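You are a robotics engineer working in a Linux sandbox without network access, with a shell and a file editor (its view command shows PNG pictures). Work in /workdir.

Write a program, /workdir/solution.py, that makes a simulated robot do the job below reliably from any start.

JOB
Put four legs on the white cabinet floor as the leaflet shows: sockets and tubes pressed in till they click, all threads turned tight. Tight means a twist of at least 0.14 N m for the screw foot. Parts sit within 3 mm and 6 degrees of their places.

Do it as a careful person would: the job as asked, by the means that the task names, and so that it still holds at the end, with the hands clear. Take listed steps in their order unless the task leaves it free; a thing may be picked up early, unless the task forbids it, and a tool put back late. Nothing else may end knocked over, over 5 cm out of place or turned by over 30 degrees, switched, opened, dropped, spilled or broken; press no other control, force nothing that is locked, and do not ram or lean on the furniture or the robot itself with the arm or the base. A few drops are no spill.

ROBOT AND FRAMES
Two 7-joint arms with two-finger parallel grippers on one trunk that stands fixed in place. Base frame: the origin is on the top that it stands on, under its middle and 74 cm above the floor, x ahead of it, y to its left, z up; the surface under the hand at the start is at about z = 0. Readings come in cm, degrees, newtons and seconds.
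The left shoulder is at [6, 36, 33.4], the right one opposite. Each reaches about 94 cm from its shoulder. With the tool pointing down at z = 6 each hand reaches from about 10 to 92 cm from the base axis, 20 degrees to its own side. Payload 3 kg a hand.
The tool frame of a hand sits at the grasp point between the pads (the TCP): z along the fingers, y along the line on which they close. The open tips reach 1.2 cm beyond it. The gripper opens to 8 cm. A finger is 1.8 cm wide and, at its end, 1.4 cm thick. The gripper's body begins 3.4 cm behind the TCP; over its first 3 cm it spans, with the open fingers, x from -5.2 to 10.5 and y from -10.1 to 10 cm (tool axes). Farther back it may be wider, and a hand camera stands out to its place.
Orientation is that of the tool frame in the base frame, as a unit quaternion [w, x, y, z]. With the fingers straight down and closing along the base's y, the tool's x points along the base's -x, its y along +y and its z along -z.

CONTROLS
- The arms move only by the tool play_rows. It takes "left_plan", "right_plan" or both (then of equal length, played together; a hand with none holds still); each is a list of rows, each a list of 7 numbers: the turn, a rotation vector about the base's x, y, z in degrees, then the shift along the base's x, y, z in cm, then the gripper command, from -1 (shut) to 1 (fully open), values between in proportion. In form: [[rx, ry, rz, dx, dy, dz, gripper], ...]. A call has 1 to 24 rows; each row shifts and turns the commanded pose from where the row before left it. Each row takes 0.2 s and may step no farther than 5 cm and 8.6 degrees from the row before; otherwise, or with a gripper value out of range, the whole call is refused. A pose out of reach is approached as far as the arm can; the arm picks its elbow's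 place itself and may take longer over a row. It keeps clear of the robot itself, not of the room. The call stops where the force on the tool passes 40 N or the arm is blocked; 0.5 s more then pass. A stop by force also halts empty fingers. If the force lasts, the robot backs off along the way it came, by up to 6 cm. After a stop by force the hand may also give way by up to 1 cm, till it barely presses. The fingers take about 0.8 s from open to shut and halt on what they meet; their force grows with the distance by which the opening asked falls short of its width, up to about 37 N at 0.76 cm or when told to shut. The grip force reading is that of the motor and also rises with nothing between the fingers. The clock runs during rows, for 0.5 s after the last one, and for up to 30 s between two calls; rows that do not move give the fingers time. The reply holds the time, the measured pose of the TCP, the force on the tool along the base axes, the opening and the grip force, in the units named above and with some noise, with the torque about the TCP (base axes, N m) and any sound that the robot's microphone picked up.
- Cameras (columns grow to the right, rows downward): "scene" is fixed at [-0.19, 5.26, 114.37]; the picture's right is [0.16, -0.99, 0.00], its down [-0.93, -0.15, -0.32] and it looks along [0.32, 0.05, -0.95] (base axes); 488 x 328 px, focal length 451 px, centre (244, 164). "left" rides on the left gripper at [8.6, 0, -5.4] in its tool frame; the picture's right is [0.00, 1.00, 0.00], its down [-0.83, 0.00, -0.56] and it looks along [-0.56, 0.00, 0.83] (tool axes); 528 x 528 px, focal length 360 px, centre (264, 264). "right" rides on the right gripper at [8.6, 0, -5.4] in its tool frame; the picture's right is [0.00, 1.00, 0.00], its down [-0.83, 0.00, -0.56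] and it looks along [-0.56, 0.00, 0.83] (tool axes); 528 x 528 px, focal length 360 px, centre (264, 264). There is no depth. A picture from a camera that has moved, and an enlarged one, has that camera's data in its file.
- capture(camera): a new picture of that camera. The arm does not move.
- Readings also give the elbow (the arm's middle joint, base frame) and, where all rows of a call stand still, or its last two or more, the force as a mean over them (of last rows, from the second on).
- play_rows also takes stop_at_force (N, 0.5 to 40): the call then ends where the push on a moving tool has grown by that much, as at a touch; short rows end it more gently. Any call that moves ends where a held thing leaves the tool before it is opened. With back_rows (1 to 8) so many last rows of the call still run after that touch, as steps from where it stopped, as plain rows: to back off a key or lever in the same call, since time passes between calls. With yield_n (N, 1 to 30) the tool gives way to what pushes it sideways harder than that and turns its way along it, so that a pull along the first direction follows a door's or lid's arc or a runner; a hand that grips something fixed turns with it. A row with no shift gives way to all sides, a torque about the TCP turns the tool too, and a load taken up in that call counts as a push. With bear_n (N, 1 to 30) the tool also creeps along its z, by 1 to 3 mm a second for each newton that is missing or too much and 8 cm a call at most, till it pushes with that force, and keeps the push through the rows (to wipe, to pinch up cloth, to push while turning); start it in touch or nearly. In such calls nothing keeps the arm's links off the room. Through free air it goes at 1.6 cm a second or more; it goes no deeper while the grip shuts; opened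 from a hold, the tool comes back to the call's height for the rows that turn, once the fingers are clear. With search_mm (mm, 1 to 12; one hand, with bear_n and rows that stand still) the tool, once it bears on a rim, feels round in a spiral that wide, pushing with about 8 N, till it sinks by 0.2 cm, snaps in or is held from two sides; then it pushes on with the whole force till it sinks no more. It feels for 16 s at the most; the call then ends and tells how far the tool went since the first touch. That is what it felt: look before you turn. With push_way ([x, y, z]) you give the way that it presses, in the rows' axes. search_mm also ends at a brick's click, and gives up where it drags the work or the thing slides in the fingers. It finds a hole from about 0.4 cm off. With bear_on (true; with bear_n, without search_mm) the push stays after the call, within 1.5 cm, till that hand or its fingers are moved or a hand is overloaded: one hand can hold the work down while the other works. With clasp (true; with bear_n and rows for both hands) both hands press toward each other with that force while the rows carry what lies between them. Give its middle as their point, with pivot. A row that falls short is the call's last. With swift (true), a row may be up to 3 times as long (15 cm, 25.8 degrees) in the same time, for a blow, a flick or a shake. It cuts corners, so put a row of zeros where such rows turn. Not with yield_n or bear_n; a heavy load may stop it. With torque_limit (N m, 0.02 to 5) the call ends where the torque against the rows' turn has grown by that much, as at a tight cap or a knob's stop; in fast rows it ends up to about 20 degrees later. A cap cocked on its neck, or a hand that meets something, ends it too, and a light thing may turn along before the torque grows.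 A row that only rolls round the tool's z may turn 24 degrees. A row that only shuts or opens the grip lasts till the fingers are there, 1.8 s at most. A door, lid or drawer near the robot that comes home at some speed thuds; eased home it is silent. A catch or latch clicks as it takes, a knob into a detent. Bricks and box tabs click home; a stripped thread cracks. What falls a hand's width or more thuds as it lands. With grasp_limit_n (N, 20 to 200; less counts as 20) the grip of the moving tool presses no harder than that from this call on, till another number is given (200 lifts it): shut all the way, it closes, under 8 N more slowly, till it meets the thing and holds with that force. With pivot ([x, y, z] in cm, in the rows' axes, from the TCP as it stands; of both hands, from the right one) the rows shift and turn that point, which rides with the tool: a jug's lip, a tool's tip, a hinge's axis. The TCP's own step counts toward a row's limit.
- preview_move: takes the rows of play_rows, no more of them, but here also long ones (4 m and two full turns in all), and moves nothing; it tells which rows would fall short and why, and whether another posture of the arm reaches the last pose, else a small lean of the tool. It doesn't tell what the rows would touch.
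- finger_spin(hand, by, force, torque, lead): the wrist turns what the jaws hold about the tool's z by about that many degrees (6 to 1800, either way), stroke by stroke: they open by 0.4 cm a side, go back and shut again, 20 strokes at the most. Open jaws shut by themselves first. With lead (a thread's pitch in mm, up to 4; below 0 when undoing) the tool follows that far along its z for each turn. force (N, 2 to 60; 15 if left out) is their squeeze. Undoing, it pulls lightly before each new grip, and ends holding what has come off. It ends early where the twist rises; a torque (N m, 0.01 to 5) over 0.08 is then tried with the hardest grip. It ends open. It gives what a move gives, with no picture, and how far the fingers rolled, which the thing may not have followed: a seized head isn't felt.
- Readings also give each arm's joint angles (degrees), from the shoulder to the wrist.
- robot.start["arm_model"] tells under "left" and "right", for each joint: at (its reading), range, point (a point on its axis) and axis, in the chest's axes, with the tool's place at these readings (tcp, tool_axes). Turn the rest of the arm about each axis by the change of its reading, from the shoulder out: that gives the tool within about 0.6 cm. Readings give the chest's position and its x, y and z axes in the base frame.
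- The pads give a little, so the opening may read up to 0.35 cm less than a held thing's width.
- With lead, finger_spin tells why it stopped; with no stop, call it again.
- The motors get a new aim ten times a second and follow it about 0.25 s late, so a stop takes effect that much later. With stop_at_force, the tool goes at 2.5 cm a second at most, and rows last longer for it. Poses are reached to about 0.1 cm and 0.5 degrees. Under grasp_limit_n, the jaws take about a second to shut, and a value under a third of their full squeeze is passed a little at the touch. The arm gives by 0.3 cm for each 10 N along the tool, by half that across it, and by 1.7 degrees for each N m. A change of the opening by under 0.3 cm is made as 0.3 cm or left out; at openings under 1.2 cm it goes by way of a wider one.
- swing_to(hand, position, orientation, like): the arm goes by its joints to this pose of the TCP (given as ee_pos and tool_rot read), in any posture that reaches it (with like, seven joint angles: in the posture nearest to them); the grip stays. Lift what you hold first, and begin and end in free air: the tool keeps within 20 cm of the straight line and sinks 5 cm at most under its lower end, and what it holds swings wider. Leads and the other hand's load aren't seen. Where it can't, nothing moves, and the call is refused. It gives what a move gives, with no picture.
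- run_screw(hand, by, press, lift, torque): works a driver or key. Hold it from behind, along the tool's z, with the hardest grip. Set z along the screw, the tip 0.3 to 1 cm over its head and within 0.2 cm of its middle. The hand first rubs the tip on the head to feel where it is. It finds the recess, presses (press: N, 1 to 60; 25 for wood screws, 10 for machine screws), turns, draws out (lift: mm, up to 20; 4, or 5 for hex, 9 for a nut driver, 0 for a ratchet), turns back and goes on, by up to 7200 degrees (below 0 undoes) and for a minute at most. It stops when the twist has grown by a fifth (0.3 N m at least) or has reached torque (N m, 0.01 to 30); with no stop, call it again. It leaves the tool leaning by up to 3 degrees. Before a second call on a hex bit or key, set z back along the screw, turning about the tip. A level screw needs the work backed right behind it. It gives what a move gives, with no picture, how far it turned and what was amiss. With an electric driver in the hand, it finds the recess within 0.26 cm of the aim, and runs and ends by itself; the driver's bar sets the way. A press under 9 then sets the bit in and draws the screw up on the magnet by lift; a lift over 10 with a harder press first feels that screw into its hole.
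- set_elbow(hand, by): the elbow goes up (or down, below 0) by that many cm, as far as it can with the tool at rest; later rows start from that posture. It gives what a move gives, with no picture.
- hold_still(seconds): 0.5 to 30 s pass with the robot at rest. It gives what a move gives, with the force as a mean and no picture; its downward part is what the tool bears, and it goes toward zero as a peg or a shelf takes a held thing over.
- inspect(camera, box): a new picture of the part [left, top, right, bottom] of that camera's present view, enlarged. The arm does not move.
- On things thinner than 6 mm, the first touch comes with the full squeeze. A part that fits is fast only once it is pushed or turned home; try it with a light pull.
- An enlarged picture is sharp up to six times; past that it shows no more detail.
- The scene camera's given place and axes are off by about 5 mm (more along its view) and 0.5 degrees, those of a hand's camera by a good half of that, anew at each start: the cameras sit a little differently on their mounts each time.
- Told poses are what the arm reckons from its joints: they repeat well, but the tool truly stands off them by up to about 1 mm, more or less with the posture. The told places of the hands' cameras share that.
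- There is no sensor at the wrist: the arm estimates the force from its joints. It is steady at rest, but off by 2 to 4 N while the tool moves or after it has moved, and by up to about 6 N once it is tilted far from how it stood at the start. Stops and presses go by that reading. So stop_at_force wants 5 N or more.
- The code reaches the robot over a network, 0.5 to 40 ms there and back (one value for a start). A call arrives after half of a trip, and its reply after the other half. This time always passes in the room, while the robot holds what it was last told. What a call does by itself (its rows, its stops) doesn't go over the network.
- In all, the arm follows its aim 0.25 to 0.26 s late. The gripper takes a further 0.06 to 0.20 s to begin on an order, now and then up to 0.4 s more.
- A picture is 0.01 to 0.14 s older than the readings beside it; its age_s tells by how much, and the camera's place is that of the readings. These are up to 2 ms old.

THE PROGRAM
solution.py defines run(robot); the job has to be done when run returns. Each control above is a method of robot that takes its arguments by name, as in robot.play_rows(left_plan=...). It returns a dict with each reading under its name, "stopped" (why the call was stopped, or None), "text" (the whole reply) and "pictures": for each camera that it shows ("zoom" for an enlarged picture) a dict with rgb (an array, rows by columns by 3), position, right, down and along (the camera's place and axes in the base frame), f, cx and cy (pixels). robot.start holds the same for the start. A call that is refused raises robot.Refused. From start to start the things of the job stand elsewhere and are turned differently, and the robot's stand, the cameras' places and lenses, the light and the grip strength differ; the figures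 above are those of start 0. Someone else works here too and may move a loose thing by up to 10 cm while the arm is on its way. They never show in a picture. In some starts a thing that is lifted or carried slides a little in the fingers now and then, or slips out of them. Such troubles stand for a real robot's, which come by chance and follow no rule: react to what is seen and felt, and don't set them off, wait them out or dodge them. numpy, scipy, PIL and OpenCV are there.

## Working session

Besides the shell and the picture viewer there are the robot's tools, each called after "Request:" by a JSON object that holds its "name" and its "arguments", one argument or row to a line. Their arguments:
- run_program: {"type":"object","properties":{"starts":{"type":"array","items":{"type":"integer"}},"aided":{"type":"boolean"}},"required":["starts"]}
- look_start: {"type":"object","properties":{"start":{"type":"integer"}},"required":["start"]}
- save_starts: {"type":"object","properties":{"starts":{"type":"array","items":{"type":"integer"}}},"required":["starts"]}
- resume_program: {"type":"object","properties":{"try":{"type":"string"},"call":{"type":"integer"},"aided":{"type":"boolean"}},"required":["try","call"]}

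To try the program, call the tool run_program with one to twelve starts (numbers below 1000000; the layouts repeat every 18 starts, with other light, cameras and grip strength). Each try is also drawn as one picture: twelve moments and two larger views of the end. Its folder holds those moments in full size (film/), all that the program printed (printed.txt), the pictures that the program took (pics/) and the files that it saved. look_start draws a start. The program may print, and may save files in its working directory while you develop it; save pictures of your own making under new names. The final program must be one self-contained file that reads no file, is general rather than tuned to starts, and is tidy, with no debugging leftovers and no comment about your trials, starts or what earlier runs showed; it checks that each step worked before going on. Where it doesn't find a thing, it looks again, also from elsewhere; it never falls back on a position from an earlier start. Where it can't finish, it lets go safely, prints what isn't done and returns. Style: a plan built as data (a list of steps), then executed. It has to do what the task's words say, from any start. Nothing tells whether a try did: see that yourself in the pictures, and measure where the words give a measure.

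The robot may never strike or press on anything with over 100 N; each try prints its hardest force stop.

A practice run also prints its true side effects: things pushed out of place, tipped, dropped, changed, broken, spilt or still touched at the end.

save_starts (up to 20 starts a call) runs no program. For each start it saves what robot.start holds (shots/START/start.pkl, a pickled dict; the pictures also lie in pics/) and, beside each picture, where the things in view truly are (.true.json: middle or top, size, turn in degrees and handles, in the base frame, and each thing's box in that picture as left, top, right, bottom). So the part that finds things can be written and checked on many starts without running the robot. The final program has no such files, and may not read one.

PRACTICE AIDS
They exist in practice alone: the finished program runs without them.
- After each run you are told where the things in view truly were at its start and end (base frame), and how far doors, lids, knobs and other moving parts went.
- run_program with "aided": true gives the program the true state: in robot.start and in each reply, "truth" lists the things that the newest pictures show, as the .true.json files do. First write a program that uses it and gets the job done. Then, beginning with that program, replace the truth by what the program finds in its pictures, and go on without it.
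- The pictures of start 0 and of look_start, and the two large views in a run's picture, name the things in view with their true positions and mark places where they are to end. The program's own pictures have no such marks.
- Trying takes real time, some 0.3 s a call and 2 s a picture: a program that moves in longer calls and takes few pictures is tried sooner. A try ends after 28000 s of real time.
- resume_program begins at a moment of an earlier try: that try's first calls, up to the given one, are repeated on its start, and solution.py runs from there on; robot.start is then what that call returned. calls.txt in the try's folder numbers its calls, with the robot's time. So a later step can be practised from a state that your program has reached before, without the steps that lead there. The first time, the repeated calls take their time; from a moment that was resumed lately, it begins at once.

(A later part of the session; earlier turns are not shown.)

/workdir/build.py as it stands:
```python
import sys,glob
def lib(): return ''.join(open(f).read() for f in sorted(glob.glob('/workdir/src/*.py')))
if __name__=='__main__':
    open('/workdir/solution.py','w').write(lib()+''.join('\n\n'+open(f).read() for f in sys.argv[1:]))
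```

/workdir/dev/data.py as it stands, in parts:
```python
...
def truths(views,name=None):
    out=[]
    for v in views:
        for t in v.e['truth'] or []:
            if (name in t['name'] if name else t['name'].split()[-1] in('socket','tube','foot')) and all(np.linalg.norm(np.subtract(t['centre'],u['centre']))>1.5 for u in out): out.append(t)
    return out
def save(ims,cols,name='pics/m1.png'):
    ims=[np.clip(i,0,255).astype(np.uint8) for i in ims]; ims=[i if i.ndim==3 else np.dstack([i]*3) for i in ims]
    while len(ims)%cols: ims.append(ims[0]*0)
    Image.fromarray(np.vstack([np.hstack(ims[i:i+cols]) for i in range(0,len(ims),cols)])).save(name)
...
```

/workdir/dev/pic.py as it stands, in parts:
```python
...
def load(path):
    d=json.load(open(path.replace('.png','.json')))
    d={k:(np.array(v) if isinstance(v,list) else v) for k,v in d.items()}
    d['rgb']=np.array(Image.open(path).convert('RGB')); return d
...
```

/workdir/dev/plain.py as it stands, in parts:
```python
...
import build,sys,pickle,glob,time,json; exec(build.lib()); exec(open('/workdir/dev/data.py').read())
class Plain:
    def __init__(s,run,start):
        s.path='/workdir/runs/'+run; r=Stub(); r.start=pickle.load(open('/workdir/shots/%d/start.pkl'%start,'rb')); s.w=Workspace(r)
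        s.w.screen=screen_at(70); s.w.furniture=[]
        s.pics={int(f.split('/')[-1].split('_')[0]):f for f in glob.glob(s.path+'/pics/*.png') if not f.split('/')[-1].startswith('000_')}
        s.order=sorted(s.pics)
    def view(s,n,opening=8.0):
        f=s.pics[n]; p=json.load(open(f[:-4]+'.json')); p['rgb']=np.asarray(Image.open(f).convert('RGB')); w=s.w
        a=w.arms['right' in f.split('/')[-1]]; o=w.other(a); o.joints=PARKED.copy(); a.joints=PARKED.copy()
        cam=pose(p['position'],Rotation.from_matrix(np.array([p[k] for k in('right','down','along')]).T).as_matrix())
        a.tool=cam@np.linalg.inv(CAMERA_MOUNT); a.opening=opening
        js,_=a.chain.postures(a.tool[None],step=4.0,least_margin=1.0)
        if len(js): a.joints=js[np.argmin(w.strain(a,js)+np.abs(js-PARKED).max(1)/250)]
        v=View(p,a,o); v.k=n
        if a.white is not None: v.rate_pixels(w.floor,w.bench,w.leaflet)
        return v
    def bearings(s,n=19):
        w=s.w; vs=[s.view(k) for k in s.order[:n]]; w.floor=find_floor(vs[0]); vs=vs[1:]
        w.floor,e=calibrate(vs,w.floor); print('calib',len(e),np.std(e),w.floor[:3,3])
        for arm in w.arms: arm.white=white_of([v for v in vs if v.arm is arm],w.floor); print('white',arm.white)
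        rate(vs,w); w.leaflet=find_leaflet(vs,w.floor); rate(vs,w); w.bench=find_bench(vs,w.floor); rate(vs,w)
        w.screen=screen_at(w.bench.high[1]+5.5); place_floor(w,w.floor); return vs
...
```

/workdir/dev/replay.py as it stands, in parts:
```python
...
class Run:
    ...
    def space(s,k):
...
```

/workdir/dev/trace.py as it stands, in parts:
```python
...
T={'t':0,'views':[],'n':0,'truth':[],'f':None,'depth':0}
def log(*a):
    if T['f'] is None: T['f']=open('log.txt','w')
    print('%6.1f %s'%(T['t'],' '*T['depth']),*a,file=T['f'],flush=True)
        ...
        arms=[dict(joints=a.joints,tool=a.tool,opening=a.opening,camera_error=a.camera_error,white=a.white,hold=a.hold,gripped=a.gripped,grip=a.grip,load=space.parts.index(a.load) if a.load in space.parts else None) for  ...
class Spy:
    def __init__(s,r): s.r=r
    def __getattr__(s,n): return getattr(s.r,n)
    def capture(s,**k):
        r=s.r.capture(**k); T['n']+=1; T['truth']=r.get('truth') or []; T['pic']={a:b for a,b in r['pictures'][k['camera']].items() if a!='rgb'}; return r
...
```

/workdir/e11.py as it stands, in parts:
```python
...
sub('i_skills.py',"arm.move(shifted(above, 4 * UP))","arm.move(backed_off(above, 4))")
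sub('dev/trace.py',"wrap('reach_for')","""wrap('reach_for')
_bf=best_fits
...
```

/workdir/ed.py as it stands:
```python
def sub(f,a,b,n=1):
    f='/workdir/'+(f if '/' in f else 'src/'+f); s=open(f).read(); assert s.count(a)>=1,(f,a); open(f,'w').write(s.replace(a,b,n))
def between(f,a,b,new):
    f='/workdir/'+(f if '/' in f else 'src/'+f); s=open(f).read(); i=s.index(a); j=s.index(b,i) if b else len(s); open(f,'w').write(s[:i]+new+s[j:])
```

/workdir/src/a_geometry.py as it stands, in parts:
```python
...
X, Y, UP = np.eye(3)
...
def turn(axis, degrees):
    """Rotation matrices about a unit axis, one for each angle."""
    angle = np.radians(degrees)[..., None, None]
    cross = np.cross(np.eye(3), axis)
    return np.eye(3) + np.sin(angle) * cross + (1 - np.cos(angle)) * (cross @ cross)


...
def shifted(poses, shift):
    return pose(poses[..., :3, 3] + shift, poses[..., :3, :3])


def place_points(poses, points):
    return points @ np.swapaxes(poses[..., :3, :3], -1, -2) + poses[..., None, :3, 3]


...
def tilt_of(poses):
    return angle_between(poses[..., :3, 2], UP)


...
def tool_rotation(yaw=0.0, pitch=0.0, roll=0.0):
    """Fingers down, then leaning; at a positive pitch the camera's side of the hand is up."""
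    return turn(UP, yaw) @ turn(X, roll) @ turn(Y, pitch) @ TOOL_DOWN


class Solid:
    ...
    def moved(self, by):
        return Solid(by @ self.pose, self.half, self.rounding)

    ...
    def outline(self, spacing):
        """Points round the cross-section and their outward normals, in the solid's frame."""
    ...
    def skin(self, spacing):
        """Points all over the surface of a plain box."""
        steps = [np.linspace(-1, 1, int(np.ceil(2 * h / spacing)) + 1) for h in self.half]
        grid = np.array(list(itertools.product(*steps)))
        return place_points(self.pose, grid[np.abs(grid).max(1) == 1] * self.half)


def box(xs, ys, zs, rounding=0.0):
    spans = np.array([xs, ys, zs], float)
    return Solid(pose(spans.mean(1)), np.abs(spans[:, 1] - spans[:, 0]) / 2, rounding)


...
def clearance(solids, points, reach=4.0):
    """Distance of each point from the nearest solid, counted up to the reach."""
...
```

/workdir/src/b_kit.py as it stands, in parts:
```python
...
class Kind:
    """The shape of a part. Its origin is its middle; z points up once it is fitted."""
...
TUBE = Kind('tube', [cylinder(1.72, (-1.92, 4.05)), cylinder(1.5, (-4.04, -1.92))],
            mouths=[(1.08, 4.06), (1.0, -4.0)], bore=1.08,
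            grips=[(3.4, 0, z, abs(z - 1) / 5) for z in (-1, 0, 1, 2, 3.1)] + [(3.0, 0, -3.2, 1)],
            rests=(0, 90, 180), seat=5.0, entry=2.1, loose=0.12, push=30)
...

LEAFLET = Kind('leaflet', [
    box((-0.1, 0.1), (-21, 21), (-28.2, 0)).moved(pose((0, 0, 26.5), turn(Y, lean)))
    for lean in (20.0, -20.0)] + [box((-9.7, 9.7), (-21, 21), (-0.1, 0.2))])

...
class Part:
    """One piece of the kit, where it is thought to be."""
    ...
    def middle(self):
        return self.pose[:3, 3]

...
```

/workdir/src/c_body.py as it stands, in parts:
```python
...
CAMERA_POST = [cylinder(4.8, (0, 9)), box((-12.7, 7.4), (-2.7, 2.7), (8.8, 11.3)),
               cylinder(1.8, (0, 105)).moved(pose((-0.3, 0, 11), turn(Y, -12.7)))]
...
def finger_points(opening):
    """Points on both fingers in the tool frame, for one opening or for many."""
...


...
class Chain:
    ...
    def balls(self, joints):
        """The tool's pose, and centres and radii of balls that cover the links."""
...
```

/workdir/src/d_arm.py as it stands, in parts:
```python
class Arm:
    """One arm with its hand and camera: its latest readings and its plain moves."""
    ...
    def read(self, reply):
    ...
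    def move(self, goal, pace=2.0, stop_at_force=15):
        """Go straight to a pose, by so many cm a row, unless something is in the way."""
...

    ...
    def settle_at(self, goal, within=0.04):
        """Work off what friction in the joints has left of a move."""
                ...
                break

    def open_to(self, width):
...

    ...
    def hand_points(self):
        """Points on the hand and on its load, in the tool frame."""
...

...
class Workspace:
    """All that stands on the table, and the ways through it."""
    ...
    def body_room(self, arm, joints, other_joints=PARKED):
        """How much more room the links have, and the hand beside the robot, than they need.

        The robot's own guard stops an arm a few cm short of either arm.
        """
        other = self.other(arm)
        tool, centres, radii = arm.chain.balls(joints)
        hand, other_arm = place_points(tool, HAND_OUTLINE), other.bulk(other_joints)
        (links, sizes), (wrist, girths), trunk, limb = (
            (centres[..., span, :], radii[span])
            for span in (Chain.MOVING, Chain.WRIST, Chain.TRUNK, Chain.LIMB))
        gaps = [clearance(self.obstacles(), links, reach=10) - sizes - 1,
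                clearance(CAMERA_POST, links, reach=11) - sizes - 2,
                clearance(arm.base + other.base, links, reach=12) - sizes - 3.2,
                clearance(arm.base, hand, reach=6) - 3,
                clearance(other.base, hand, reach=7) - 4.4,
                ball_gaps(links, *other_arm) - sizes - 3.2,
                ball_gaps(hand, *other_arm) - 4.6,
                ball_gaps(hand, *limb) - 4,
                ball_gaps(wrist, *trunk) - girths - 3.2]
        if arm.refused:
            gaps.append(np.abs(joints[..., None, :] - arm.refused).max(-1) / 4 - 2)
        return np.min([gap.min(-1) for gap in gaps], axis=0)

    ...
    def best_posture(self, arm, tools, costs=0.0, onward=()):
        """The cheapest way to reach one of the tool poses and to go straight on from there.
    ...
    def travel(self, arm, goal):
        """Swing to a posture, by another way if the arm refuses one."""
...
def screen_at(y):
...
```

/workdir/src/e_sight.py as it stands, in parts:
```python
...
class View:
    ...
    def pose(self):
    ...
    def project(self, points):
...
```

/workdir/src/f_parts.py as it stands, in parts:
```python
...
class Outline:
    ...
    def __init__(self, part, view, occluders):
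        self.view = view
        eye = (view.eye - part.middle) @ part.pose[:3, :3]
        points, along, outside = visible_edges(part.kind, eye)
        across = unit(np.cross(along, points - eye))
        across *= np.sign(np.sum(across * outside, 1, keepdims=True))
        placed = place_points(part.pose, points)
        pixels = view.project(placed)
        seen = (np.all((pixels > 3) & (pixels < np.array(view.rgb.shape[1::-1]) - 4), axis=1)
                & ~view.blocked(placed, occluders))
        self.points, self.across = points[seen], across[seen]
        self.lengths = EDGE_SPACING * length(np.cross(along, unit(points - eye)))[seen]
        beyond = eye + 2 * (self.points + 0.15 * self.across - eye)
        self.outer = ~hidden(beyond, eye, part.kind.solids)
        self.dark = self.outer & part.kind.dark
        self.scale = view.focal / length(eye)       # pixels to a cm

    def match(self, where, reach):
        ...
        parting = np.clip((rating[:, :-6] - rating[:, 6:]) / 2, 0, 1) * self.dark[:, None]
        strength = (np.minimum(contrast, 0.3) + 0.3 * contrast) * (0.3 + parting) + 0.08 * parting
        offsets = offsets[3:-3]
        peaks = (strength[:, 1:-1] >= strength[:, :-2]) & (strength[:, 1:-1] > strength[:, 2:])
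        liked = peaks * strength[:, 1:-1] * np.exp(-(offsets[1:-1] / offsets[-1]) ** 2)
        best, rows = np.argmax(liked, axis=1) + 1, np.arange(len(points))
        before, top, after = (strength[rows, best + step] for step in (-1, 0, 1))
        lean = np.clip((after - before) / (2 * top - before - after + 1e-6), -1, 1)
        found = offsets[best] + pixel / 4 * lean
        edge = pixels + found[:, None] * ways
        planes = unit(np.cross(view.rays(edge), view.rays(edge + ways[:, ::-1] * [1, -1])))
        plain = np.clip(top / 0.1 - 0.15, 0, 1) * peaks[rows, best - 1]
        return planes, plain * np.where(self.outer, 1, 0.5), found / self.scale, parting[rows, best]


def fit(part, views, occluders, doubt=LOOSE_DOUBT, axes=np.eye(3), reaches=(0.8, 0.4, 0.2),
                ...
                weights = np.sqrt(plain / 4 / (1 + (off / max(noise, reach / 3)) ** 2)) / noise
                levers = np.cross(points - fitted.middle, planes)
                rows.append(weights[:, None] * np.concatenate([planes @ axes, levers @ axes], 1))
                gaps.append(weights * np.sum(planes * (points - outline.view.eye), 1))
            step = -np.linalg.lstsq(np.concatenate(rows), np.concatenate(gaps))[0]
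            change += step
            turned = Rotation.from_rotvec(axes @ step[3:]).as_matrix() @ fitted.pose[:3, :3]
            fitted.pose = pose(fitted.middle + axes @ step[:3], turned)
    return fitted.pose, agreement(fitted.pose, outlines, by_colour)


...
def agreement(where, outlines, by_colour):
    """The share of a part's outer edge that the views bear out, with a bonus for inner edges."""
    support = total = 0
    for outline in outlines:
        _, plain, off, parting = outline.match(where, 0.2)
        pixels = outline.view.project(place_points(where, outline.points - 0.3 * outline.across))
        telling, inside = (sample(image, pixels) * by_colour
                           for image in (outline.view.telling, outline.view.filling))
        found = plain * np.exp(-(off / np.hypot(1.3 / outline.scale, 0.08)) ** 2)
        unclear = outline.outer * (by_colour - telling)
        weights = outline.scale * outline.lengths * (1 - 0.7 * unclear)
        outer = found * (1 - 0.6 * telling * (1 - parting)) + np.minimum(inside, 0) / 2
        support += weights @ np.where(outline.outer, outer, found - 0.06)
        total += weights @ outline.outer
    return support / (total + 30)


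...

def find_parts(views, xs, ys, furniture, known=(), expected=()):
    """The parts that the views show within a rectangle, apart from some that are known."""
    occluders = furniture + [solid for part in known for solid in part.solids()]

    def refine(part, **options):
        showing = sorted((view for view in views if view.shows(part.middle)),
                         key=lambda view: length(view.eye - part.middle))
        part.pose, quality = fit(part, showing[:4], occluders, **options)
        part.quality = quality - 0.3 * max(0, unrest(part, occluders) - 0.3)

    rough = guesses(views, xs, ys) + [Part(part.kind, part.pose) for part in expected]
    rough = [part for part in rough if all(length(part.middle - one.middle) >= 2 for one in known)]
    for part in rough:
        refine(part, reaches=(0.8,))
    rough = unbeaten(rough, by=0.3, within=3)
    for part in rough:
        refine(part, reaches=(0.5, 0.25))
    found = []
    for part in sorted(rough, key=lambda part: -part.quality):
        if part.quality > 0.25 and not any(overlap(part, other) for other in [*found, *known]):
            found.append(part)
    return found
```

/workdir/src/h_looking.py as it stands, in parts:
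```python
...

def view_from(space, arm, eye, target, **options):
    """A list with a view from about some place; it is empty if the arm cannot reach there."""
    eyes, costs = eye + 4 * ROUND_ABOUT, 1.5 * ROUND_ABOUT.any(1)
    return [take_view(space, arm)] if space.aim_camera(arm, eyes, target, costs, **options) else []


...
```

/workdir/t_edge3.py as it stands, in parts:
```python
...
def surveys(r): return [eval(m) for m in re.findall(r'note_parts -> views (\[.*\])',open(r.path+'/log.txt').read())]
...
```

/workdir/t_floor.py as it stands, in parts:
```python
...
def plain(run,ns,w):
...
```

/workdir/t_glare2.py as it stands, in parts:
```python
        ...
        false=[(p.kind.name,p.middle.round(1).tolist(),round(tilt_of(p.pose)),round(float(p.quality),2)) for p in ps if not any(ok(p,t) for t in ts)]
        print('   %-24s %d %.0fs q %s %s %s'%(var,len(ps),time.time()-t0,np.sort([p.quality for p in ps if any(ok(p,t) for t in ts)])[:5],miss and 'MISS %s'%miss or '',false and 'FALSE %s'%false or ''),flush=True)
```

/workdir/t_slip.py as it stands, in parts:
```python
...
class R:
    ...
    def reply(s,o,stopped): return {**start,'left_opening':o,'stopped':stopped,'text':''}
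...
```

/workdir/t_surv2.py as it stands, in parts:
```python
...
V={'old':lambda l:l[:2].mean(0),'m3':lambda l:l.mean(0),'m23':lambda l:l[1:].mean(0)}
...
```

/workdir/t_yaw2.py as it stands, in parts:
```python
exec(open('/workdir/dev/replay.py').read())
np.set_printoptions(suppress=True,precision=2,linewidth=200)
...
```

```bash
cd /workdir && cp -r src src_bak069_copy 2>/dev/null; rm -rf src_bak069_copy; diff -r src src_bak069 && echo same
cat > dev/surveys.py <<'E'
"""First surveys of all runs that still have pictures, with the truth of their layout."""
import io,contextlib,os
exec(open('/workdir/dev/replay.py').read()); 
_src=open('/workdir/dev/plain.py').read(); exec(_src[_src.index('class Plain'):])
def all_runs():
    by={}
    for d in sorted(glob.glob('/workdir/runs/0[4-9]*')):
        name=d.split('/')[-1]
        if len(glob.glob(d+'/pics/*.png'))>100 and name[:3] not in('048','049','050','061','070','071'): by[name.split('start')[1]]=name
    return sorted(by.values())
def layout_truth(start):
    out=[]
    for s in range(start%18,400,18):
        for f in glob.glob('/workdir/shots/%d/pics/*.true.json'%s):
            d=json.load(open(f))
            for t in (d if isinstance(d,list) else d['things']):
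                if t['name'].split()[-1] in('socket','tube','foot') and all(np.linalg.norm(np.subtract(t['centre'],u['centre']))>1.5 for u in out): out.append(t)
        if len(out)>=12: break
    return out
def first_survey(name):
    start=int(name.split('start')[1])
    if os.path.exists('/workdir/runs/%s/trace.pkl'%name):
        r=Run(name); n=next(k for k,v in enumerate(r.views) if v['state']['parts']); w=r.space(n)
        vs=[r.view(k,w)[1] for k in range(1,n) if r.views[k]['by']=='view_from']; ts=truths(vs)
        if len(ts)<12: ts=layout_truth(start)
    else:
        r=Plain(name,290); w=r.w
        with contextlib.redirect_stdout(io.StringIO()): vs=r.bearings()
        ts=layout_truth(start)
    w.parts=[]
    return w,vs,ts
def right(p,t): return p.kind.name in t['name'] and np.linalg.norm(p.middle-t['centre'])<1.2 and abs(tilt_of(p.pose)-t['tilt'])<20
E
cat > t_soft.py <<'E'
exec(open('dev/surveys.py').read())
import inspect
SRC=open('src_bak069/f_parts.py').read()
def fn(name): i=SRC.index('def %s('%name); j=SRC.find('\n\n\n',i); return SRC[i:j if j>0 else None]
def cls(name): i=SRC.index('class %s'%name); return SRC[i:SRC.index('\n\n\n',i)]
exec(fn('find_parts').replace('part.quality > 0.25','part.quality > 0.0'))
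_g=guesses; CACHE={}
def guesses(views,xs,ys):
    if 'g' not in CACHE: CACHE['g']=_g(views,xs,ys)
    return [Part(p.kind,p.pose.copy(),quality=p.quality) for p in CACHE['g']]
def use(var):
    depth,slack,bias=map(float,var.split(','))
    a=fn('agreement').replace('outline.points - 0.3 * outline.across',f'outline.points - max(0.3, {depth} / outline.scale) * outline.across')
    a=a.replace("        found = plain * np.exp","        off = off + np.clip(-off, 0, %f / outline.scale) * outline.dark\n        found = plain * np.exp"%slack)
    c=cls('Outline').replace("found = offsets[best] + pixel / 4 * lean","found = offsets[best] + pixel / 4 * lean + %f * parting[rows, best] * self.black"%bias).replace("        self.scale =","        self.black = part.kind is not TUBE\n        self.scale =")
    exec(a,globals()); exec(c,globals())
res={}
for name in all_runs()[int(sys.argv[1])::2]:
    try: w,vs,ts=first_survey(name)
    except Exception as e: print(name,'skip',repr(e)); continue
    CACHE.clear(); xs,ys,_=np.transpose([w.bench.low,w.bench.high]); print(name,len(ts))
    for var in sys.argv[2:]:
        use(var); ps=find_parts(vs,xs,ys,w.furniture)
        good=[float(p.quality) for p in ps if any(right(p,t) for t in ts)]
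        miss=[(t['name'][-4:],t['centre'],t['tilt']) for t in ts if not any(right(p,t) for p in ps)]
        false=[(p.kind.name,p.middle.round(1).tolist(),round(tilt_of(p.pose)),round(float(p.quality),2)) for p in ps if not any(right(p,t) for t in ts)]
        errs=[min(np.linalg.norm(p.middle-t['centre']) for t in ts) for p in ps if any(right(p,t) for t in ts)]
        res[name,var]=(good,miss,false,errs)
        print('   %-12s q %s %s %s'%(var,np.sort(good)[:4],miss and 'MISS %s'%miss or '',false and 'FALSE %s'%false[:3] or ''),flush=True)
    pickle.dump(res,open('/tmp/soft%s.pkl'%sys.argv[1],'wb'))
E
V="0,0,0 4,0,0 4,0.8,0 4,0,0.7"
OMP_NUM_THREADS=1 nohup python t_soft.py 0 $V > /tmp/s0.txt 2>&1 &
OMP_NUM_THREADS=1 nohup python t_soft.py 1 $V > /tmp/s1.txt 2>&1 &
sleep 120; cat /tmp/s0.txt /tmp/s1.txt
```

```text
same
041_start230 12
   0,0,0        q [0.6  0.61 0.68 0.77]  
   4,0,0        q [0.59 0.59 0.68 0.77]  
   4,0.8,0      q [0.62 0.62 0.69 0.88]  
   4,0,0.7      q [0.53 0.59 0.68 0.76]  
041_start232 12
   0,0,0        q [0.65 0.72 0.72 0.76]  
   4,0,0        q [0.65 0.72 0.72 0.77]  
   4,0.8,0      q [0.71 0.73 0.87 0.87]  
   4,0,0.7      q [0.65 0.72 0.76 0.78]  
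041_start234 12
   0,0,0        q [0.58 0.61 0.62 0.66]  
   4,0,0        q [0.58 0.61 0.63 0.66]  
   4,0.8,0      q [0.67 0.71 0.72 0.8 ]  
   4,0,0.7      q [0.58 0.66 0.66 0.7 ]  
041_start237 12
   0,0,0        q [0.67 0.71 0.79 0.83]  
041_start231 12
   0,0,0        q [0.54 0.73 0.78 0.78]  
   4,0,0        q [0.54 0.73 0.77 0.77]  
   4,0.8,0      q [0.56 0.74 0.79 0.8 ]  
   4,0,0.7      q [0.54 0.73 0.77 0.77]  
041_start233 12
   0,0,0        q [0.74 0.78 0.81 0.82]  FALSE [('foot', [46.6, -23.0, 1.5], 178, 0.69)]
   4,0,0        q [0.75 0.78 0.82 0.82]  FALSE [('foot', [46.6, -23.0, 1.5], 178, 0.71)]
   4,0.8,0      q [0.83 0.85 0.9  0.92]  
   4,0,0.7      q [0.75 0.78 0.8  0.81]  
041_start235 12
   0,0,0        q [0.65 0.66 0.71 0.76]  
   4,0,0        q [0.65 0.66 0.7  0.76]  
   4,0.8,0      q [0.67 0.7  0.81 0.83]  
   4,0,0.7      q [0.45 0.65 0.66 0.68]  
041_start238 12
   0,0,0        q [0.54 0.61 0.68 0.78]  
```

```bash
cd /workdir && cat > t_leaf.py <<'E'
import pickle,glob,numpy as np
n=0
for f in sorted(glob.glob('runs/*/trace.pkl')):
    d=pickle.load(open(f,'rb')); seq=[(k,t['centre'],t['yaw']) for k,v in enumerate(d['views']) for t in (v['truth'] or []) if 'leaflet' in t['name']]
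    if not seq: continue
    n+=1
    ch=[(b[0],a[1:],b[1:],d['views'][b[0]]['by']) for a,b in zip(seq,seq[1:]) if np.abs(np.subtract(a[1],b[1])).max()>0.15 or abs(a[2]-b[2])>1]
    if ch: print(f,ch[:3])
print(n,'aided runs')
E
python t_leaf.py; grep -l "leant\|blocked" runs/*/printed.txt runs/*/log.txt | head -30
```

```text
runs/027_start16/trace.pkl [(97, ([65.4, 10.5, 13.3], -91.0), ([65.7, 8.2, 13.3], -94.0), 'view_from')]
runs/032_start136/trace.pkl [(111, ([63.7, -0.4, 13.3], -90.0), ([63.1, 0.8, 13.3], -92.0), 'view_from')]
runs/061_start376/trace.pkl [(55, ([65.4, 10.5, 13.3], -91.0), ([65.4, 10.3, 13.3], -91.0), 'views_round')]
142 aided runs
runs/018_start12/printed.txt
runs/018_start2/printed.txt
runs/018_start7/printed.txt
runs/033_start209/printed.txt
runs/069_start290/printed.txt
runs/071_start290/printed.txt
runs/073_start290/printed.txt
```

```bash
cd /workdir && cat > t_leaf2.py <<'E'
exec(open('dev/replay.py').read())
for name,k in (('027_start16',97),('032_start136',111),('061_start376',55)):
    d=pickle.load(open('runs/%s/trace.pkl'%name,'rb')); V=d['views']; print(name)
    last=max(j for j in range(k) if any('leaflet' in t['name'] for t in V[j]['truth'] or []))
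    r=Run(name)
    for j in range(last,k+1):
        w=r.space(j); out=[]
        for a in w.arms:
            tool,cs,rs=a.chain.balls(a.joints); g=clearance(w.leaflet,cs,reach=30)-rs
            out.append('%s ball %d %.1f hand %.1f'%(a.name[0],g.argmin(),g.min(),clearance(w.leaflet,place_points(tool,a.hand_points()),reach=30).min()))
        a=w.arms[V[j]['arm']=='right']
        s=''
        if j>last:
            q0=V[j-1]['state']['arms'][V[j]['arm']=='right']['joints']; line=np.linspace(q0,a.joints,30); tool,cs,rs=a.chain.balls(line); g=clearance(w.leaflet,cs,reach=30)-rs
            s='line: ball %d %.1f hand %.1f'%(np.unravel_index(g.argmin(),g.shape)[1],g.min(),clearance(w.leaflet,place_points(tool,a.hand_points()),reach=30).min())
        print('  ',j,V[j]['by'],V[j]['arm'],round(V[j]['t']),a.tool[:3,3].round(),out,s)
E
OMP_NUM_THREADS=1 python t_leaf2.py; cat runs/033_start209/printed.txt
```

```text
027_start16
   96 reach_for left 729 [60. 45.  9.] ['l ball 32 9.1 hand 8.2', 'r ball 8 23.7 hand 30.0'] 
   97 view_from left 740 [50. 16. 43.] ['l ball 8 23.7 hand 19.5', 'r ball 8 23.7 hand 30.0'] line: ball 32 2.6 hand -0.0
032_start136
   110 reach_for right 767 [ 67. -41.   8.] ['l ball 8 23.7 hand 30.0', 'r ball 25 6.4 hand 9.2'] 
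   111 view_from right 779 [54. -9. 40.] ['l ball 8 23.7 hand 30.0', 'r ball 32 20.4 hand 15.4'] line: ball 32 5.9 hand -0.1
061_start376
   54 views_round left 476 [63. 42. 17.] ['l ball 32 3.5 hand 3.5', 'r ball 8 23.7 hand 30.0'] 
   55 views_round left 482 [71. 39. 15.] ['l ball 38 7.7 hand 3.9', 'r ball 8 23.7 hand 30.0'] line: ball 33 1.2 hand 0.2
Setback in "press in the near right tube": a tube no longer lies where it was seen.
Setback in "press in the near right tube": the right arm was stopped on its way: stopped (right hand): the arm was blocked (arm near the robot's body); the commanded pose is now the measured one.
All four legs are fitted and tight.
```

```bash
cd /workdir && cat > dev/x_ridge.py <<'E'
def run(robot):
    w=Workspace(robot); a=w.arms[1]; P=pose((60.7,0.2,0),turn(UP,-2.0))
    true=[s.moved(P) for s in LEAFLET.solids]
    w.screen=screen_at(66); w.furniture=true+[box((10,50),(-45,45),(0,7))]
    a.move(shifted(a.tool,12*UP)); w.arms[0].move(shifted(w.arms[0].tool,12*UP)); a.open_to(0)
    def at(x,y,z): return P@pose((x,y,z),tool_rotation(0.0))
    w.travel(a,w.best_posture(a,at(0,-15,34)[None])[2][0])
    for x,y in ((0,-15),(0,-21.5),(0,-23),(0,-24.5),(-2,-15),(2,-15),(-3.5,-15),(3.5,-15)):
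        a.move(at(x,y,32)); a.settle_at(at(x,y,32))
        s=a.move(at(x,y,24.5),pace=0.25,stop_at_force=5)
        tips=place_points(a.tool,finger_points(0.0))
        print(x,y,'tip z %.2f'%(a.tool[2,3]-1.2),bool(s),'model gap %.2f'%clearance(true,place_points(a.tool,box((-.9,.9),(-1.4,1.4),(-1,1.2)).skin(0.2))).min())
        a.move(at(x,y,32))
E
python build.py dev/x_ridge.py
```

```text
(no output)
```

Request:
{"name": "run_program", "arguments": {
  "starts": [290],
  "aided": true
}}

```text
start 290: the program ran to its end; ended at 132 s after 55 calls; force stops 0; side effects: none; picture: runs/074_start290/film.png
truly, at the start (base frame, cm): leg socket middle [23.0, 26.5, 3.8], turned -90.0 degrees; leg socket middle [25.6, 44.5, 3.6], turned -88.0 degrees; leg socket middle [24.9, -44.0, 2.0], turned -74.0 degrees; leg socket middle [26.3, -30.7, 3.8], turned 33.0 degrees; leg tube middle [34.9, 30.7, 3.2], turned -144.0 degrees; leg tube middle [16.7, 49.4, 1.7], turned 49.0 degrees; leg tube middle [2.1, -22.6, 1.7], turned -162.0 degrees; leg tube middle [37.8, -30.7, 3.2], turned 157.0 degrees; screw foot middle [41.7, 26.5, 3.8], turned -90.0 degrees; screw foot middle [46.0, 34.0, 3.8], turned -25.0 degrees; screw foot middle [41.7, -22.5, 3.8], turned -90.0 degrees; screw foot middle [49.4, -40.1, 1.9], turned 55.0 degrees; leg leaflet middle [60.7, 0.2, 13.3], turned -92.0 degrees; cabinet floor middle [28.7, 2.0, 2.4], turned -90.0 degrees; leg kit board middle [30.5, 2.0, 1.8], turned -90.0 degrees
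truly, at the end (base frame, cm): leg socket middle [23.0, 26.5, 3.8], turned -90.0 degrees; leg socket middle [25.6, 44.5, 3.6], turned -88.0 degrees; leg socket middle [26.3, -30.7, 3.8], turned 33.0 degrees; leg tube middle [34.9, 30.7, 3.2], turned -144.0 degrees; leg tube middle [16.7, 49.4, 1.7], turned 49.0 degrees; leg tube middle [2.1, -22.6, 1.7], turned -162.0 degrees; leg tube middle [37.8, -30.7, 3.2], turned 157.0 degrees; screw foot middle [41.7, 26.5, 3.8], turned -90.0 degrees; screw foot middle [46.0, 34.0, 3.8], turned -25.0 degrees; screw foot middle [41.7, -22.5, 3.8], turned -90.0 degrees; screw foot middle [49.4, -40.1, 1.9], turned 55.0 degrees; leg leaflet middle [61.0, 0.1, 13.3], turned -92.0 degrees
0 -15 tip z 23.36 False model gap -0.09
0 -21.5 tip z 23.21 False model gap -0.09
0 -23 tip z 23.36 False model gap 0.58
0 -24.5 tip z 23.43 False model gap 2.13
-2 -15 tip z 23.25 False model gap -0.08
2 -15 tip z 23.28 False model gap -0.08
-3.5 -15 tip z 23.23 False model gap 1.21
3.5 -15 tip z 24.46 True model gap 1.65
```

```bash
cd /workdir && cp solution_069.py solution.py; wc -l /tmp/s0.txt /tmp/s1.txt
```

```text
  40 /tmp/s0.txt
  40 /tmp/s1.txt
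  80 total
```

```bash
cd /workdir && cat > t_leaf3.py <<'E'
exec(open('dev/plain.py').read())
r=Plain('069_start290',290); w=r.w; vs=r.bearings()
P=pose((60.7,0.2,0),turn(UP,-2.0)); ims=[]
for k in (776,779,782,806,809,2148):
    v=r.view(k); im=np.ascontiguousarray(255*(v.rgb/255)**0.7)
    def poly(pts,c):
        pts=np.array(pts,float); line=np.concatenate([np.linspace(a,b,30) for a,b in zip(pts,pts[1:])]); W=place_points(P,line)
        ok=((W-v.eye)@v.pose[:3,2])>3
        for q in v.project(W[ok]): cv2.circle(im,tuple(np.round(q).astype(int)),1,c,-1)
    poly([(-9.65,-21,0),(0,-21,26.5),(0,21,26.5),(-9.65,21,0),(-9.65,-21,0)],(255,0,0)); poly([(0,-21,26.5),(9.65,-21,0),(9.65,21,0),(0,21,26.5)],(255,0,0))
    poly([(-9.65,-21,0),(5.6,-21,26.5),(5.6,21,26.5),(-9.65,21,0)],(0,255,255))
    ims.append(im)
save(ims,3)
E
OMP_NUM_THREADS=1 python t_leaf3.py
```

```text
calib 170 0.3304800879912022 [28.69  2.07  3.3 ]
white [179. 172. 157.]
white [184. 182. 172.]
```

View /workdir/pics/m1.png

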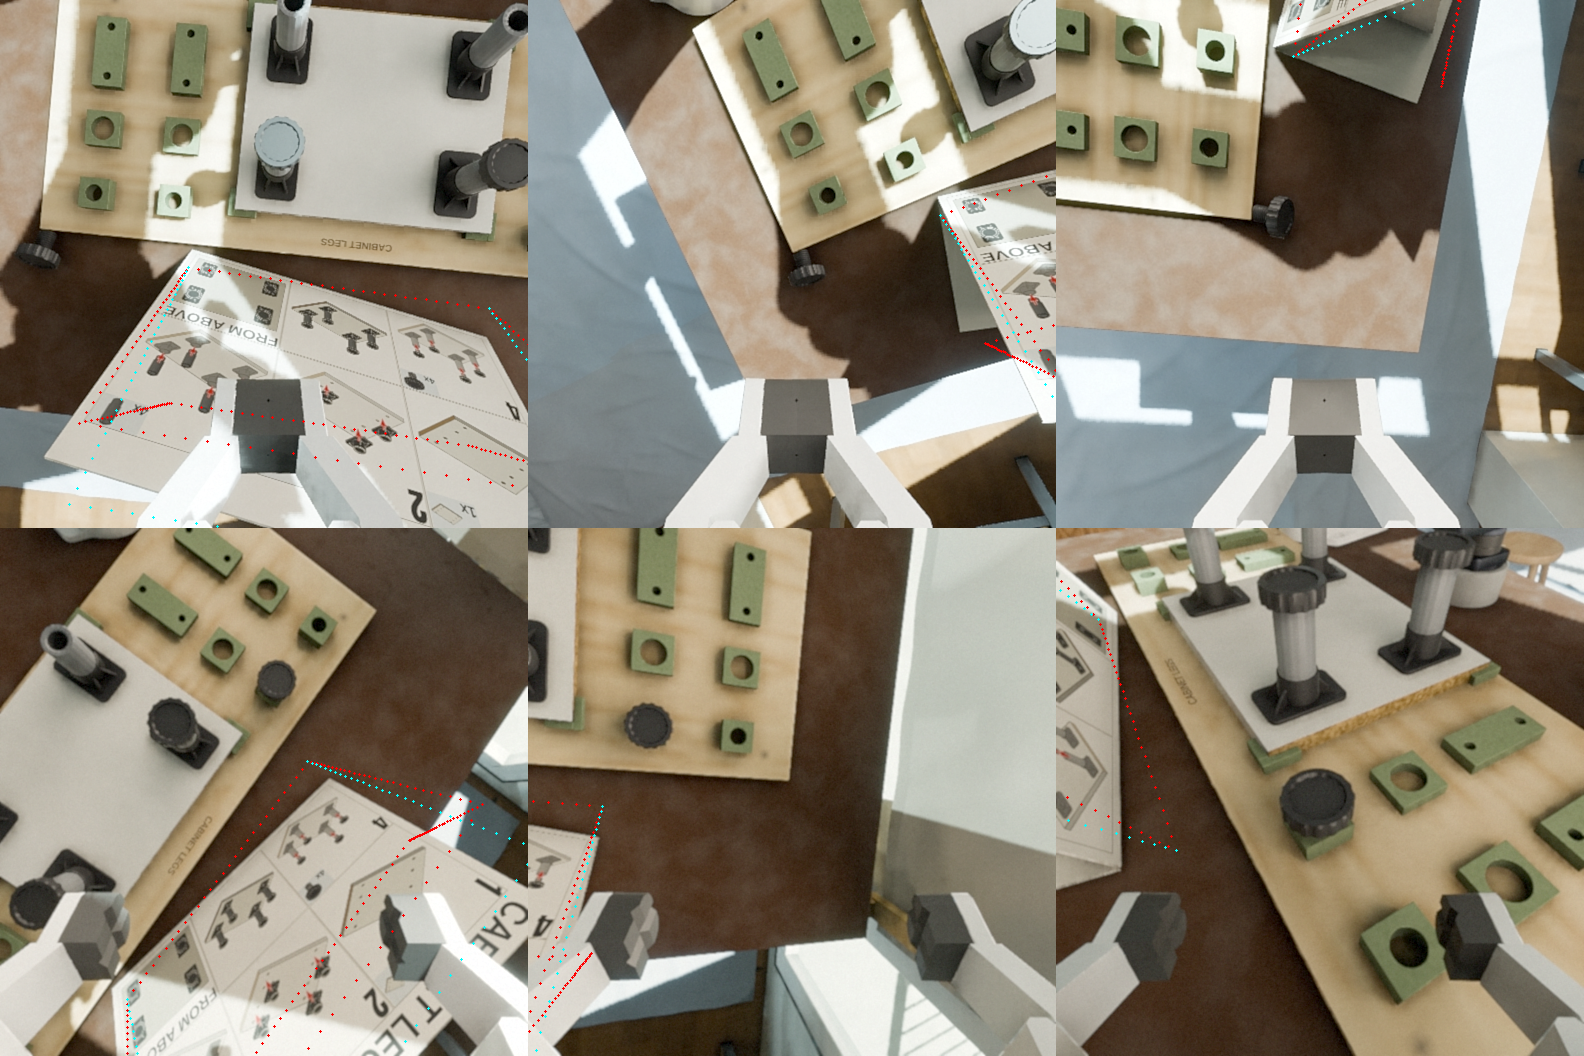

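```bash
cd /workdir && sed -i 's/for k in (776,779,782,806,809,2148):/for k in (8,12,15,46,49,53):/' t_leaf3.py && OMP_NUM_THREADS=1 python t_leaf3.py
```

```text
calib 170 0.3304800879912022 [28.69  2.07  3.3 ]
white [179. 172. 157.]
white [184. 182. 172.]
```

View /workdir/pics/m1.png

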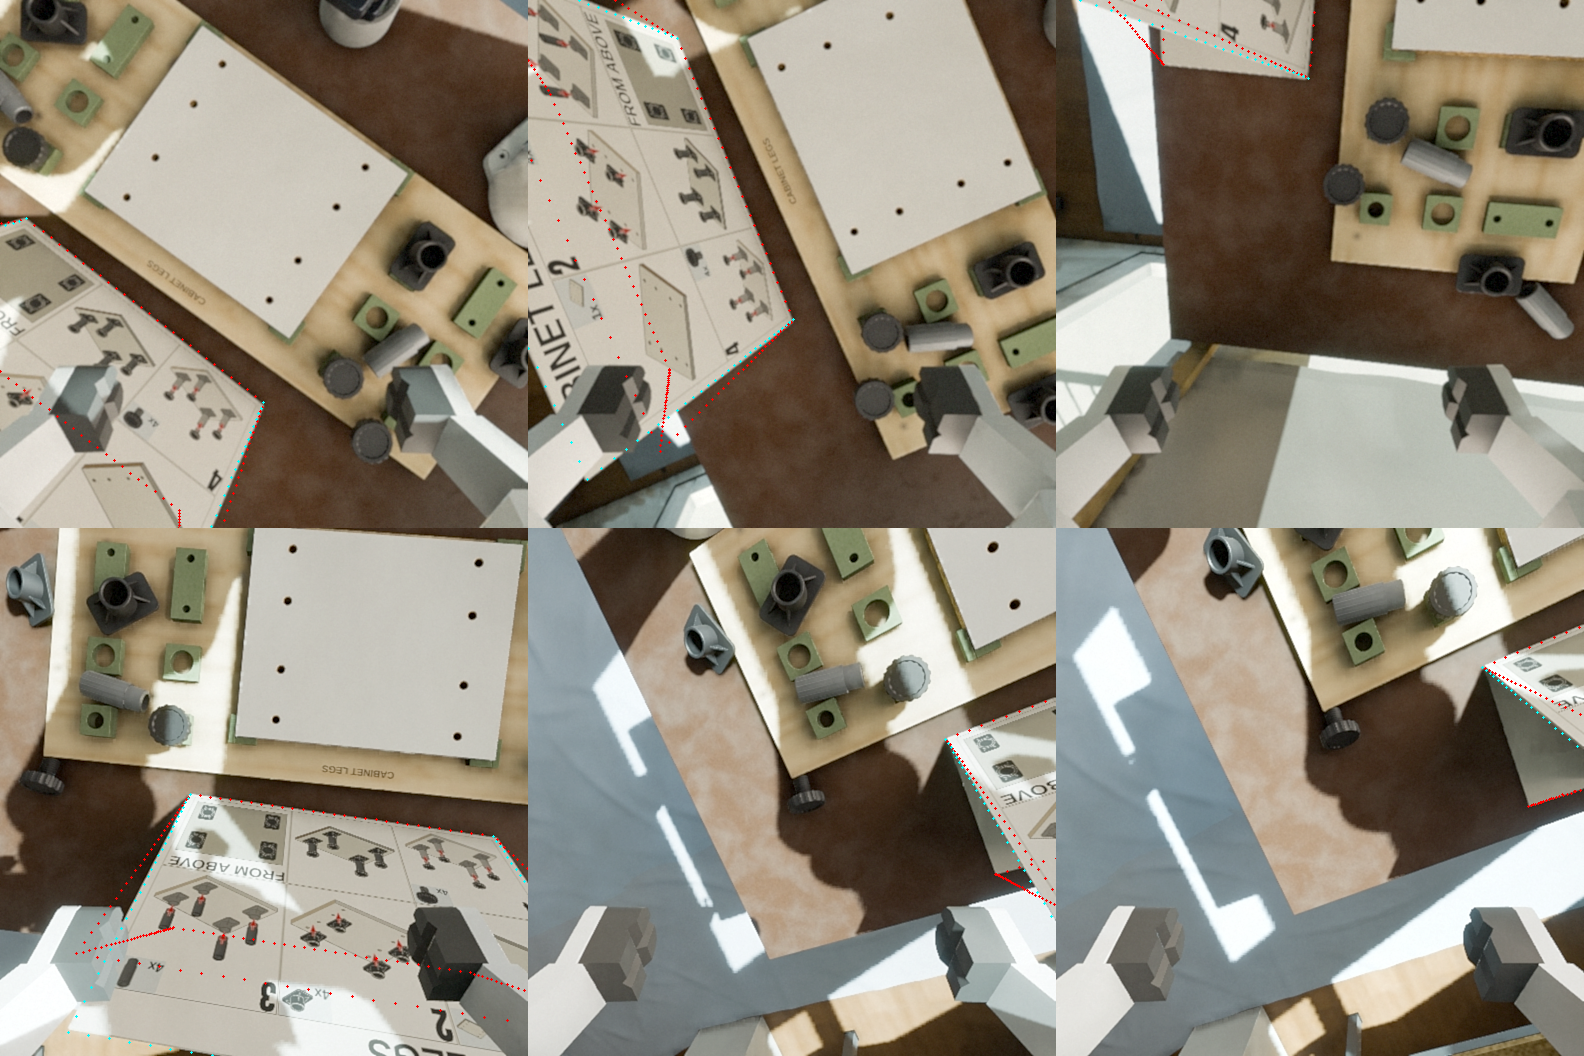

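```bash
cd /workdir && python - <<'E'
from ed import *
sub('src/b_kit.py','''LEAFLET = Kind('leaflet', [
    box((-0.1, 0.1), (-21, 21), (-28.2, 0)).moved(pose((0, 0, 26.5), turn(Y, lean)))
    for lean in (20.0, -20.0)] + [box((-9.7, 9.7), (-21, 21), (-0.1, 0.2))])''','''# The leaflet leans back on a stand: its face, a bound for what is behind that, and its base.
LEAFLET = Kind('leaflet', [
    box((-0.1, 0.1), (-21, 21), (-long, 0)).moved(pose((5.65, 0, 26.5), turn(Y, lean)))
    for long, lean in ((30.6, 30.0), (26.8, -8.6))] + [box((-9.7, 9.7), (-21, 21), (-0.1, 0.2))])''')
E
cat > t_290e.py <<'E'
exec(open('dev/plain.py').read())
r=Plain('069_start290',290); w=r.w; a=w.arms[1]; vs=r.bearings()
print('est',w.leaflet[2].pose[:3,3],np.degrees(np.arctan2(w.leaflet[2].pose[1,0],w.leaflet[2].pose[0,0])))
end=np.array([14.9, 34.4, -20.2, 109.6, 8.4, 74.2, -10.5]); true=[s.moved(pose((60.7,0.2,0),turn(UP,-2.0))) for s in LEAFLET.solids]
for name,q0 in (('HIT 47N',[27,43,-28,91,8,99,38]),('free',[12,40,-10,91,-1,98,45]),('free',[-5,40,12,91,-11,99,53]),('free',[-19,43,28,90,-19,102,60])):
    line=np.linspace(q0,end,21); tool,cs,rs=a.chain.balls(line); g=clearance(true,cs,reach=30)-rs
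    print(name,g.min(1)[:10].round(1),g.argmin(1)[:10],'hand %.1f'%clearance(true,place_points(tool,a.hand_points()),reach=30).min())
sizes=set()
for f in glob.glob('shots/*/pics/000_scene.true.json'):
    d=json.load(open(f))
    for t in (d if isinstance(d,list) else d['things']):
        if 'leaflet' in t['name']: sizes.add((tuple(t['size']),t['yaw']))
print(sizes)
E
OMP_NUM_THREADS=1 python t_290e.py; wc -l /tmp/s0.txt /tmp/s1.txt
```

```text
calib 170 0.3304800879912022 [28.69  2.07  3.3 ]
white [179. 172. 157.]
white [184. 182. 172.]
est [60.67  0.19  0.05] -2.2308890152263037
HIT 47N [0.4 0.3 0.4 0.4 0.6 0.7 0.9 1.2 1.4 1.7] [28 28 28 28 28 28 28 28 28 28] hand 3.4
free [1.4 1.3 1.3 1.4 1.4 1.5 1.6 1.8 2.  2.2] [28 28 28 28 28 28 28 28 28 28] hand 3.9
free [2.4 2.1 1.8 1.6 1.4 1.4 1.3 1.4 1.5 1.6] [28 28 28 28 28 28 28 28 28 28] hand 2.5
free [4.5 3.8 3.2 2.7 2.3 1.9 1.7 1.6 1.6 1.7] [28 28 28 28 28 28 28 28 28 28] hand 3.4
{((42.0, 19.3, 26.5), -92.0), ((42.0, 19.3, 26.5), -89.0), ((42.0, 19.3, 26.5), -93.0), ((42.0, 19.3, 26.5), -90.0), ((42.0, 19.3, 26.5), -87.0), ((42.0, 19.3, 26.5), -91.0), ((42.0, 19.3, 26.5), -88.0)}
  53 /tmp/s0.txt
  50 /tmp/s1.txt
 103 total
```

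```bash
cd /workdir && python - <<'E'
from ed import *
sub('src/d_arm.py','''                clearance(CAMERA_POST, links, reach=11) - sizes - 2,
''','''                clearance(CAMERA_POST + self.leaflet, links, reach=11) - sizes - 2,
''')
sub('dev/trace.py','''class Spy:
''','''_read=Arm.read
def read(self,reply):
    for l in reply.get('text','').splitlines():
        if 'leant' in l or 'blocked' in l: log('LEANT',l[:110],self.joints.round() if hasattr(self,'joints') else '','->',np.round(reply[self.name+'_joint angles']),'view',len(T['views'])-1)
    return _read(self,reply)
Arm.read=read
class Spy:
''')
E
sleep 560; wc -l /tmp/s0.txt /tmp/s1.txt
```

```text
  149 /tmp/s0.txt
  147 /tmp/s1.txt
  296 total
```

```bash
cd /workdir && cat > t_soft_sum.py <<'E'
import pickle,numpy as np,sys
res={}
for i in (0,1): res.update(pickle.load(open('/tmp/soft%d.pkl'%i,'rb')))
names=sorted({n for n,v in res}); V=list(dict.fromkeys(v for n,v in res)); print(len(names),'surveys')
for v in V:
    R=[res[n,v] for n in names if (n,v) in res]
    good=np.concatenate([r[0] for r in R]); false=np.array([f[3] for r in R for f in r[2]]); errs=np.concatenate([r[3] for r in R])
    print('%-10s'%v,'true q lowest',np.sort(good)[:8].round(2),'p5 %.2f med %.2f'%(np.percentile(good,5),np.median(good)),'miss',sum(len(r[1]) for r in R),'| false >0,.1,.25,.4:',[(false>t).sum().item() for t in (0,.1,.25,.4)],'err %.3f p95 %.2f'%(errs.mean(),np.percentile(errs,95)))
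if len(sys.argv)>1:
  for n in names:
    if any(res[n,v][1] or any(f[3]>0.1 for f in res[n,v][2]) for v in V if (n,v) in res):
        print(n)
        for v in V:
            if v in sys.argv[1:]: print('    ',v,'MISS',res[n,v][1],'FALSE',[f for f in res[n,v][2] if f[3]>0.05])
E
sleep 330; wc -l /tmp/s0.txt /tmp/s1.txt; pgrep -f t_soft.py; python t_soft_sum.py 0,0,0 4,0.8,0; grep skip /tmp/s?.txt
```

```text
  200 /tmp/s0.txt
  197 /tmp/s1.txt
  397 total
11117
11118
79 surveys
0,0,0      true q lowest [0.23 0.26 0.37 0.39 0.39 0.4  0.4  0.4 ] p5 0.53 med 0.78 miss 4 | false >0,.1,.25,.4: [11, 7, 5, 2] err 0.168 p95 0.35
4,0,0      true q lowest [0.36 0.37 0.37 0.41 0.42 0.44 0.45 0.46] p5 0.55 med 0.79 miss 3 | false >0,.1,.25,.4: [14, 6, 4, 2] err 0.168 p95 0.35
4,0.8,0    true q lowest [0.45 0.48 0.48 0.49 0.51 0.52 0.53 0.53] p5 0.64 med 0.89 miss 4 | false >0,.1,.25,.4: [16, 6, 4, 2] err 0.168 p95 0.35
4,0,0.7    true q lowest [0.37 0.41 0.41 0.44 0.45 0.45 0.45 0.45] p5 0.58 med 0.79 miss 4 | false >0,.1,.25,.4: [11, 7, 4, 3] err 0.174 p95 0.36
041_start233
     0,0,0 MISS [] FALSE [('foot', [46.6, -23.0, 1.5], 178, 0.69)]
     4,0.8,0 MISS [] FALSE []
043_start242
     0,0,0 MISS [] FALSE [('tube', [27.5, -36.1, 7.3], 6, 0.14)]
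     4,0.8,0 MISS [] FALSE [('tube', [27.5, -36.1, 7.3], 6, 0.21)]
051_start257
     0,0,0 MISS [('foot', [42.8, 25.6, 3.8], 0)] FALSE [('foot', [43.6, 26.3, 4.8], 44, 0.31)]
     4,0.8,0 MISS [('foot', [42.8, 25.6, 3.8], 0)] FALSE [('foot', [43.6, 26.3, 4.8], 44, 0.42)]
051_start258
     0,0,0 MISS [] FALSE []
     4,0.8,0 MISS [] FALSE []
051_start261
     0,0,0 MISS [('foot', [54.0, -52.6, 2.3], 180)] FALSE [('foot', [53.1, -52.2, 2.1], 55, 0.31)]
     4,0.8,0 MISS [('foot', [54.0, -52.6, 2.3], 180)] FALSE [('foot', [53.1, -52.2, 2.1], 55, 0.38)]
060_start346
     0,0,0 MISS [] FALSE []
     4,0.8,0 MISS [] FALSE []
060_start359
     0,0,0 MISS [] FALSE [('tube', [75.0, 65.5, 1.7], 90, 0.15)]
     4,0.8,0 MISS [] FALSE [('tube', [75.0, 65.5, 1.7], 90, 0.18)]
063_start288
     0,0,0 MISS [('foot', [47.2, -27.0, 3.8], 0)] FALSE [('foot', [47.1, -26.8, 6.5], 172, 0.35)]
     4,0.8,0 MISS [] FALSE []
068_start164
     0,0,0 MISS [] FALSE []
     4,0.8,0 MISS [('tube', [2.1, -22.6, 1.7], 90)] FALSE [('socket', [1.7, -22.5, 2.6], 108, 0.38)]
068_start317
     0,0,0 MISS [('tube', [38.0, 26.5, 5.6], 0)] FALSE [('tube', [38.0, 26.6, 6.1], 180, 0.59)]
     4,0.8,0 MISS [('tube', [38.0, 26.5, 5.6], 0)] FALSE [('tube', [38.0, 26.6, 6.1], 180, 0.65)]
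```

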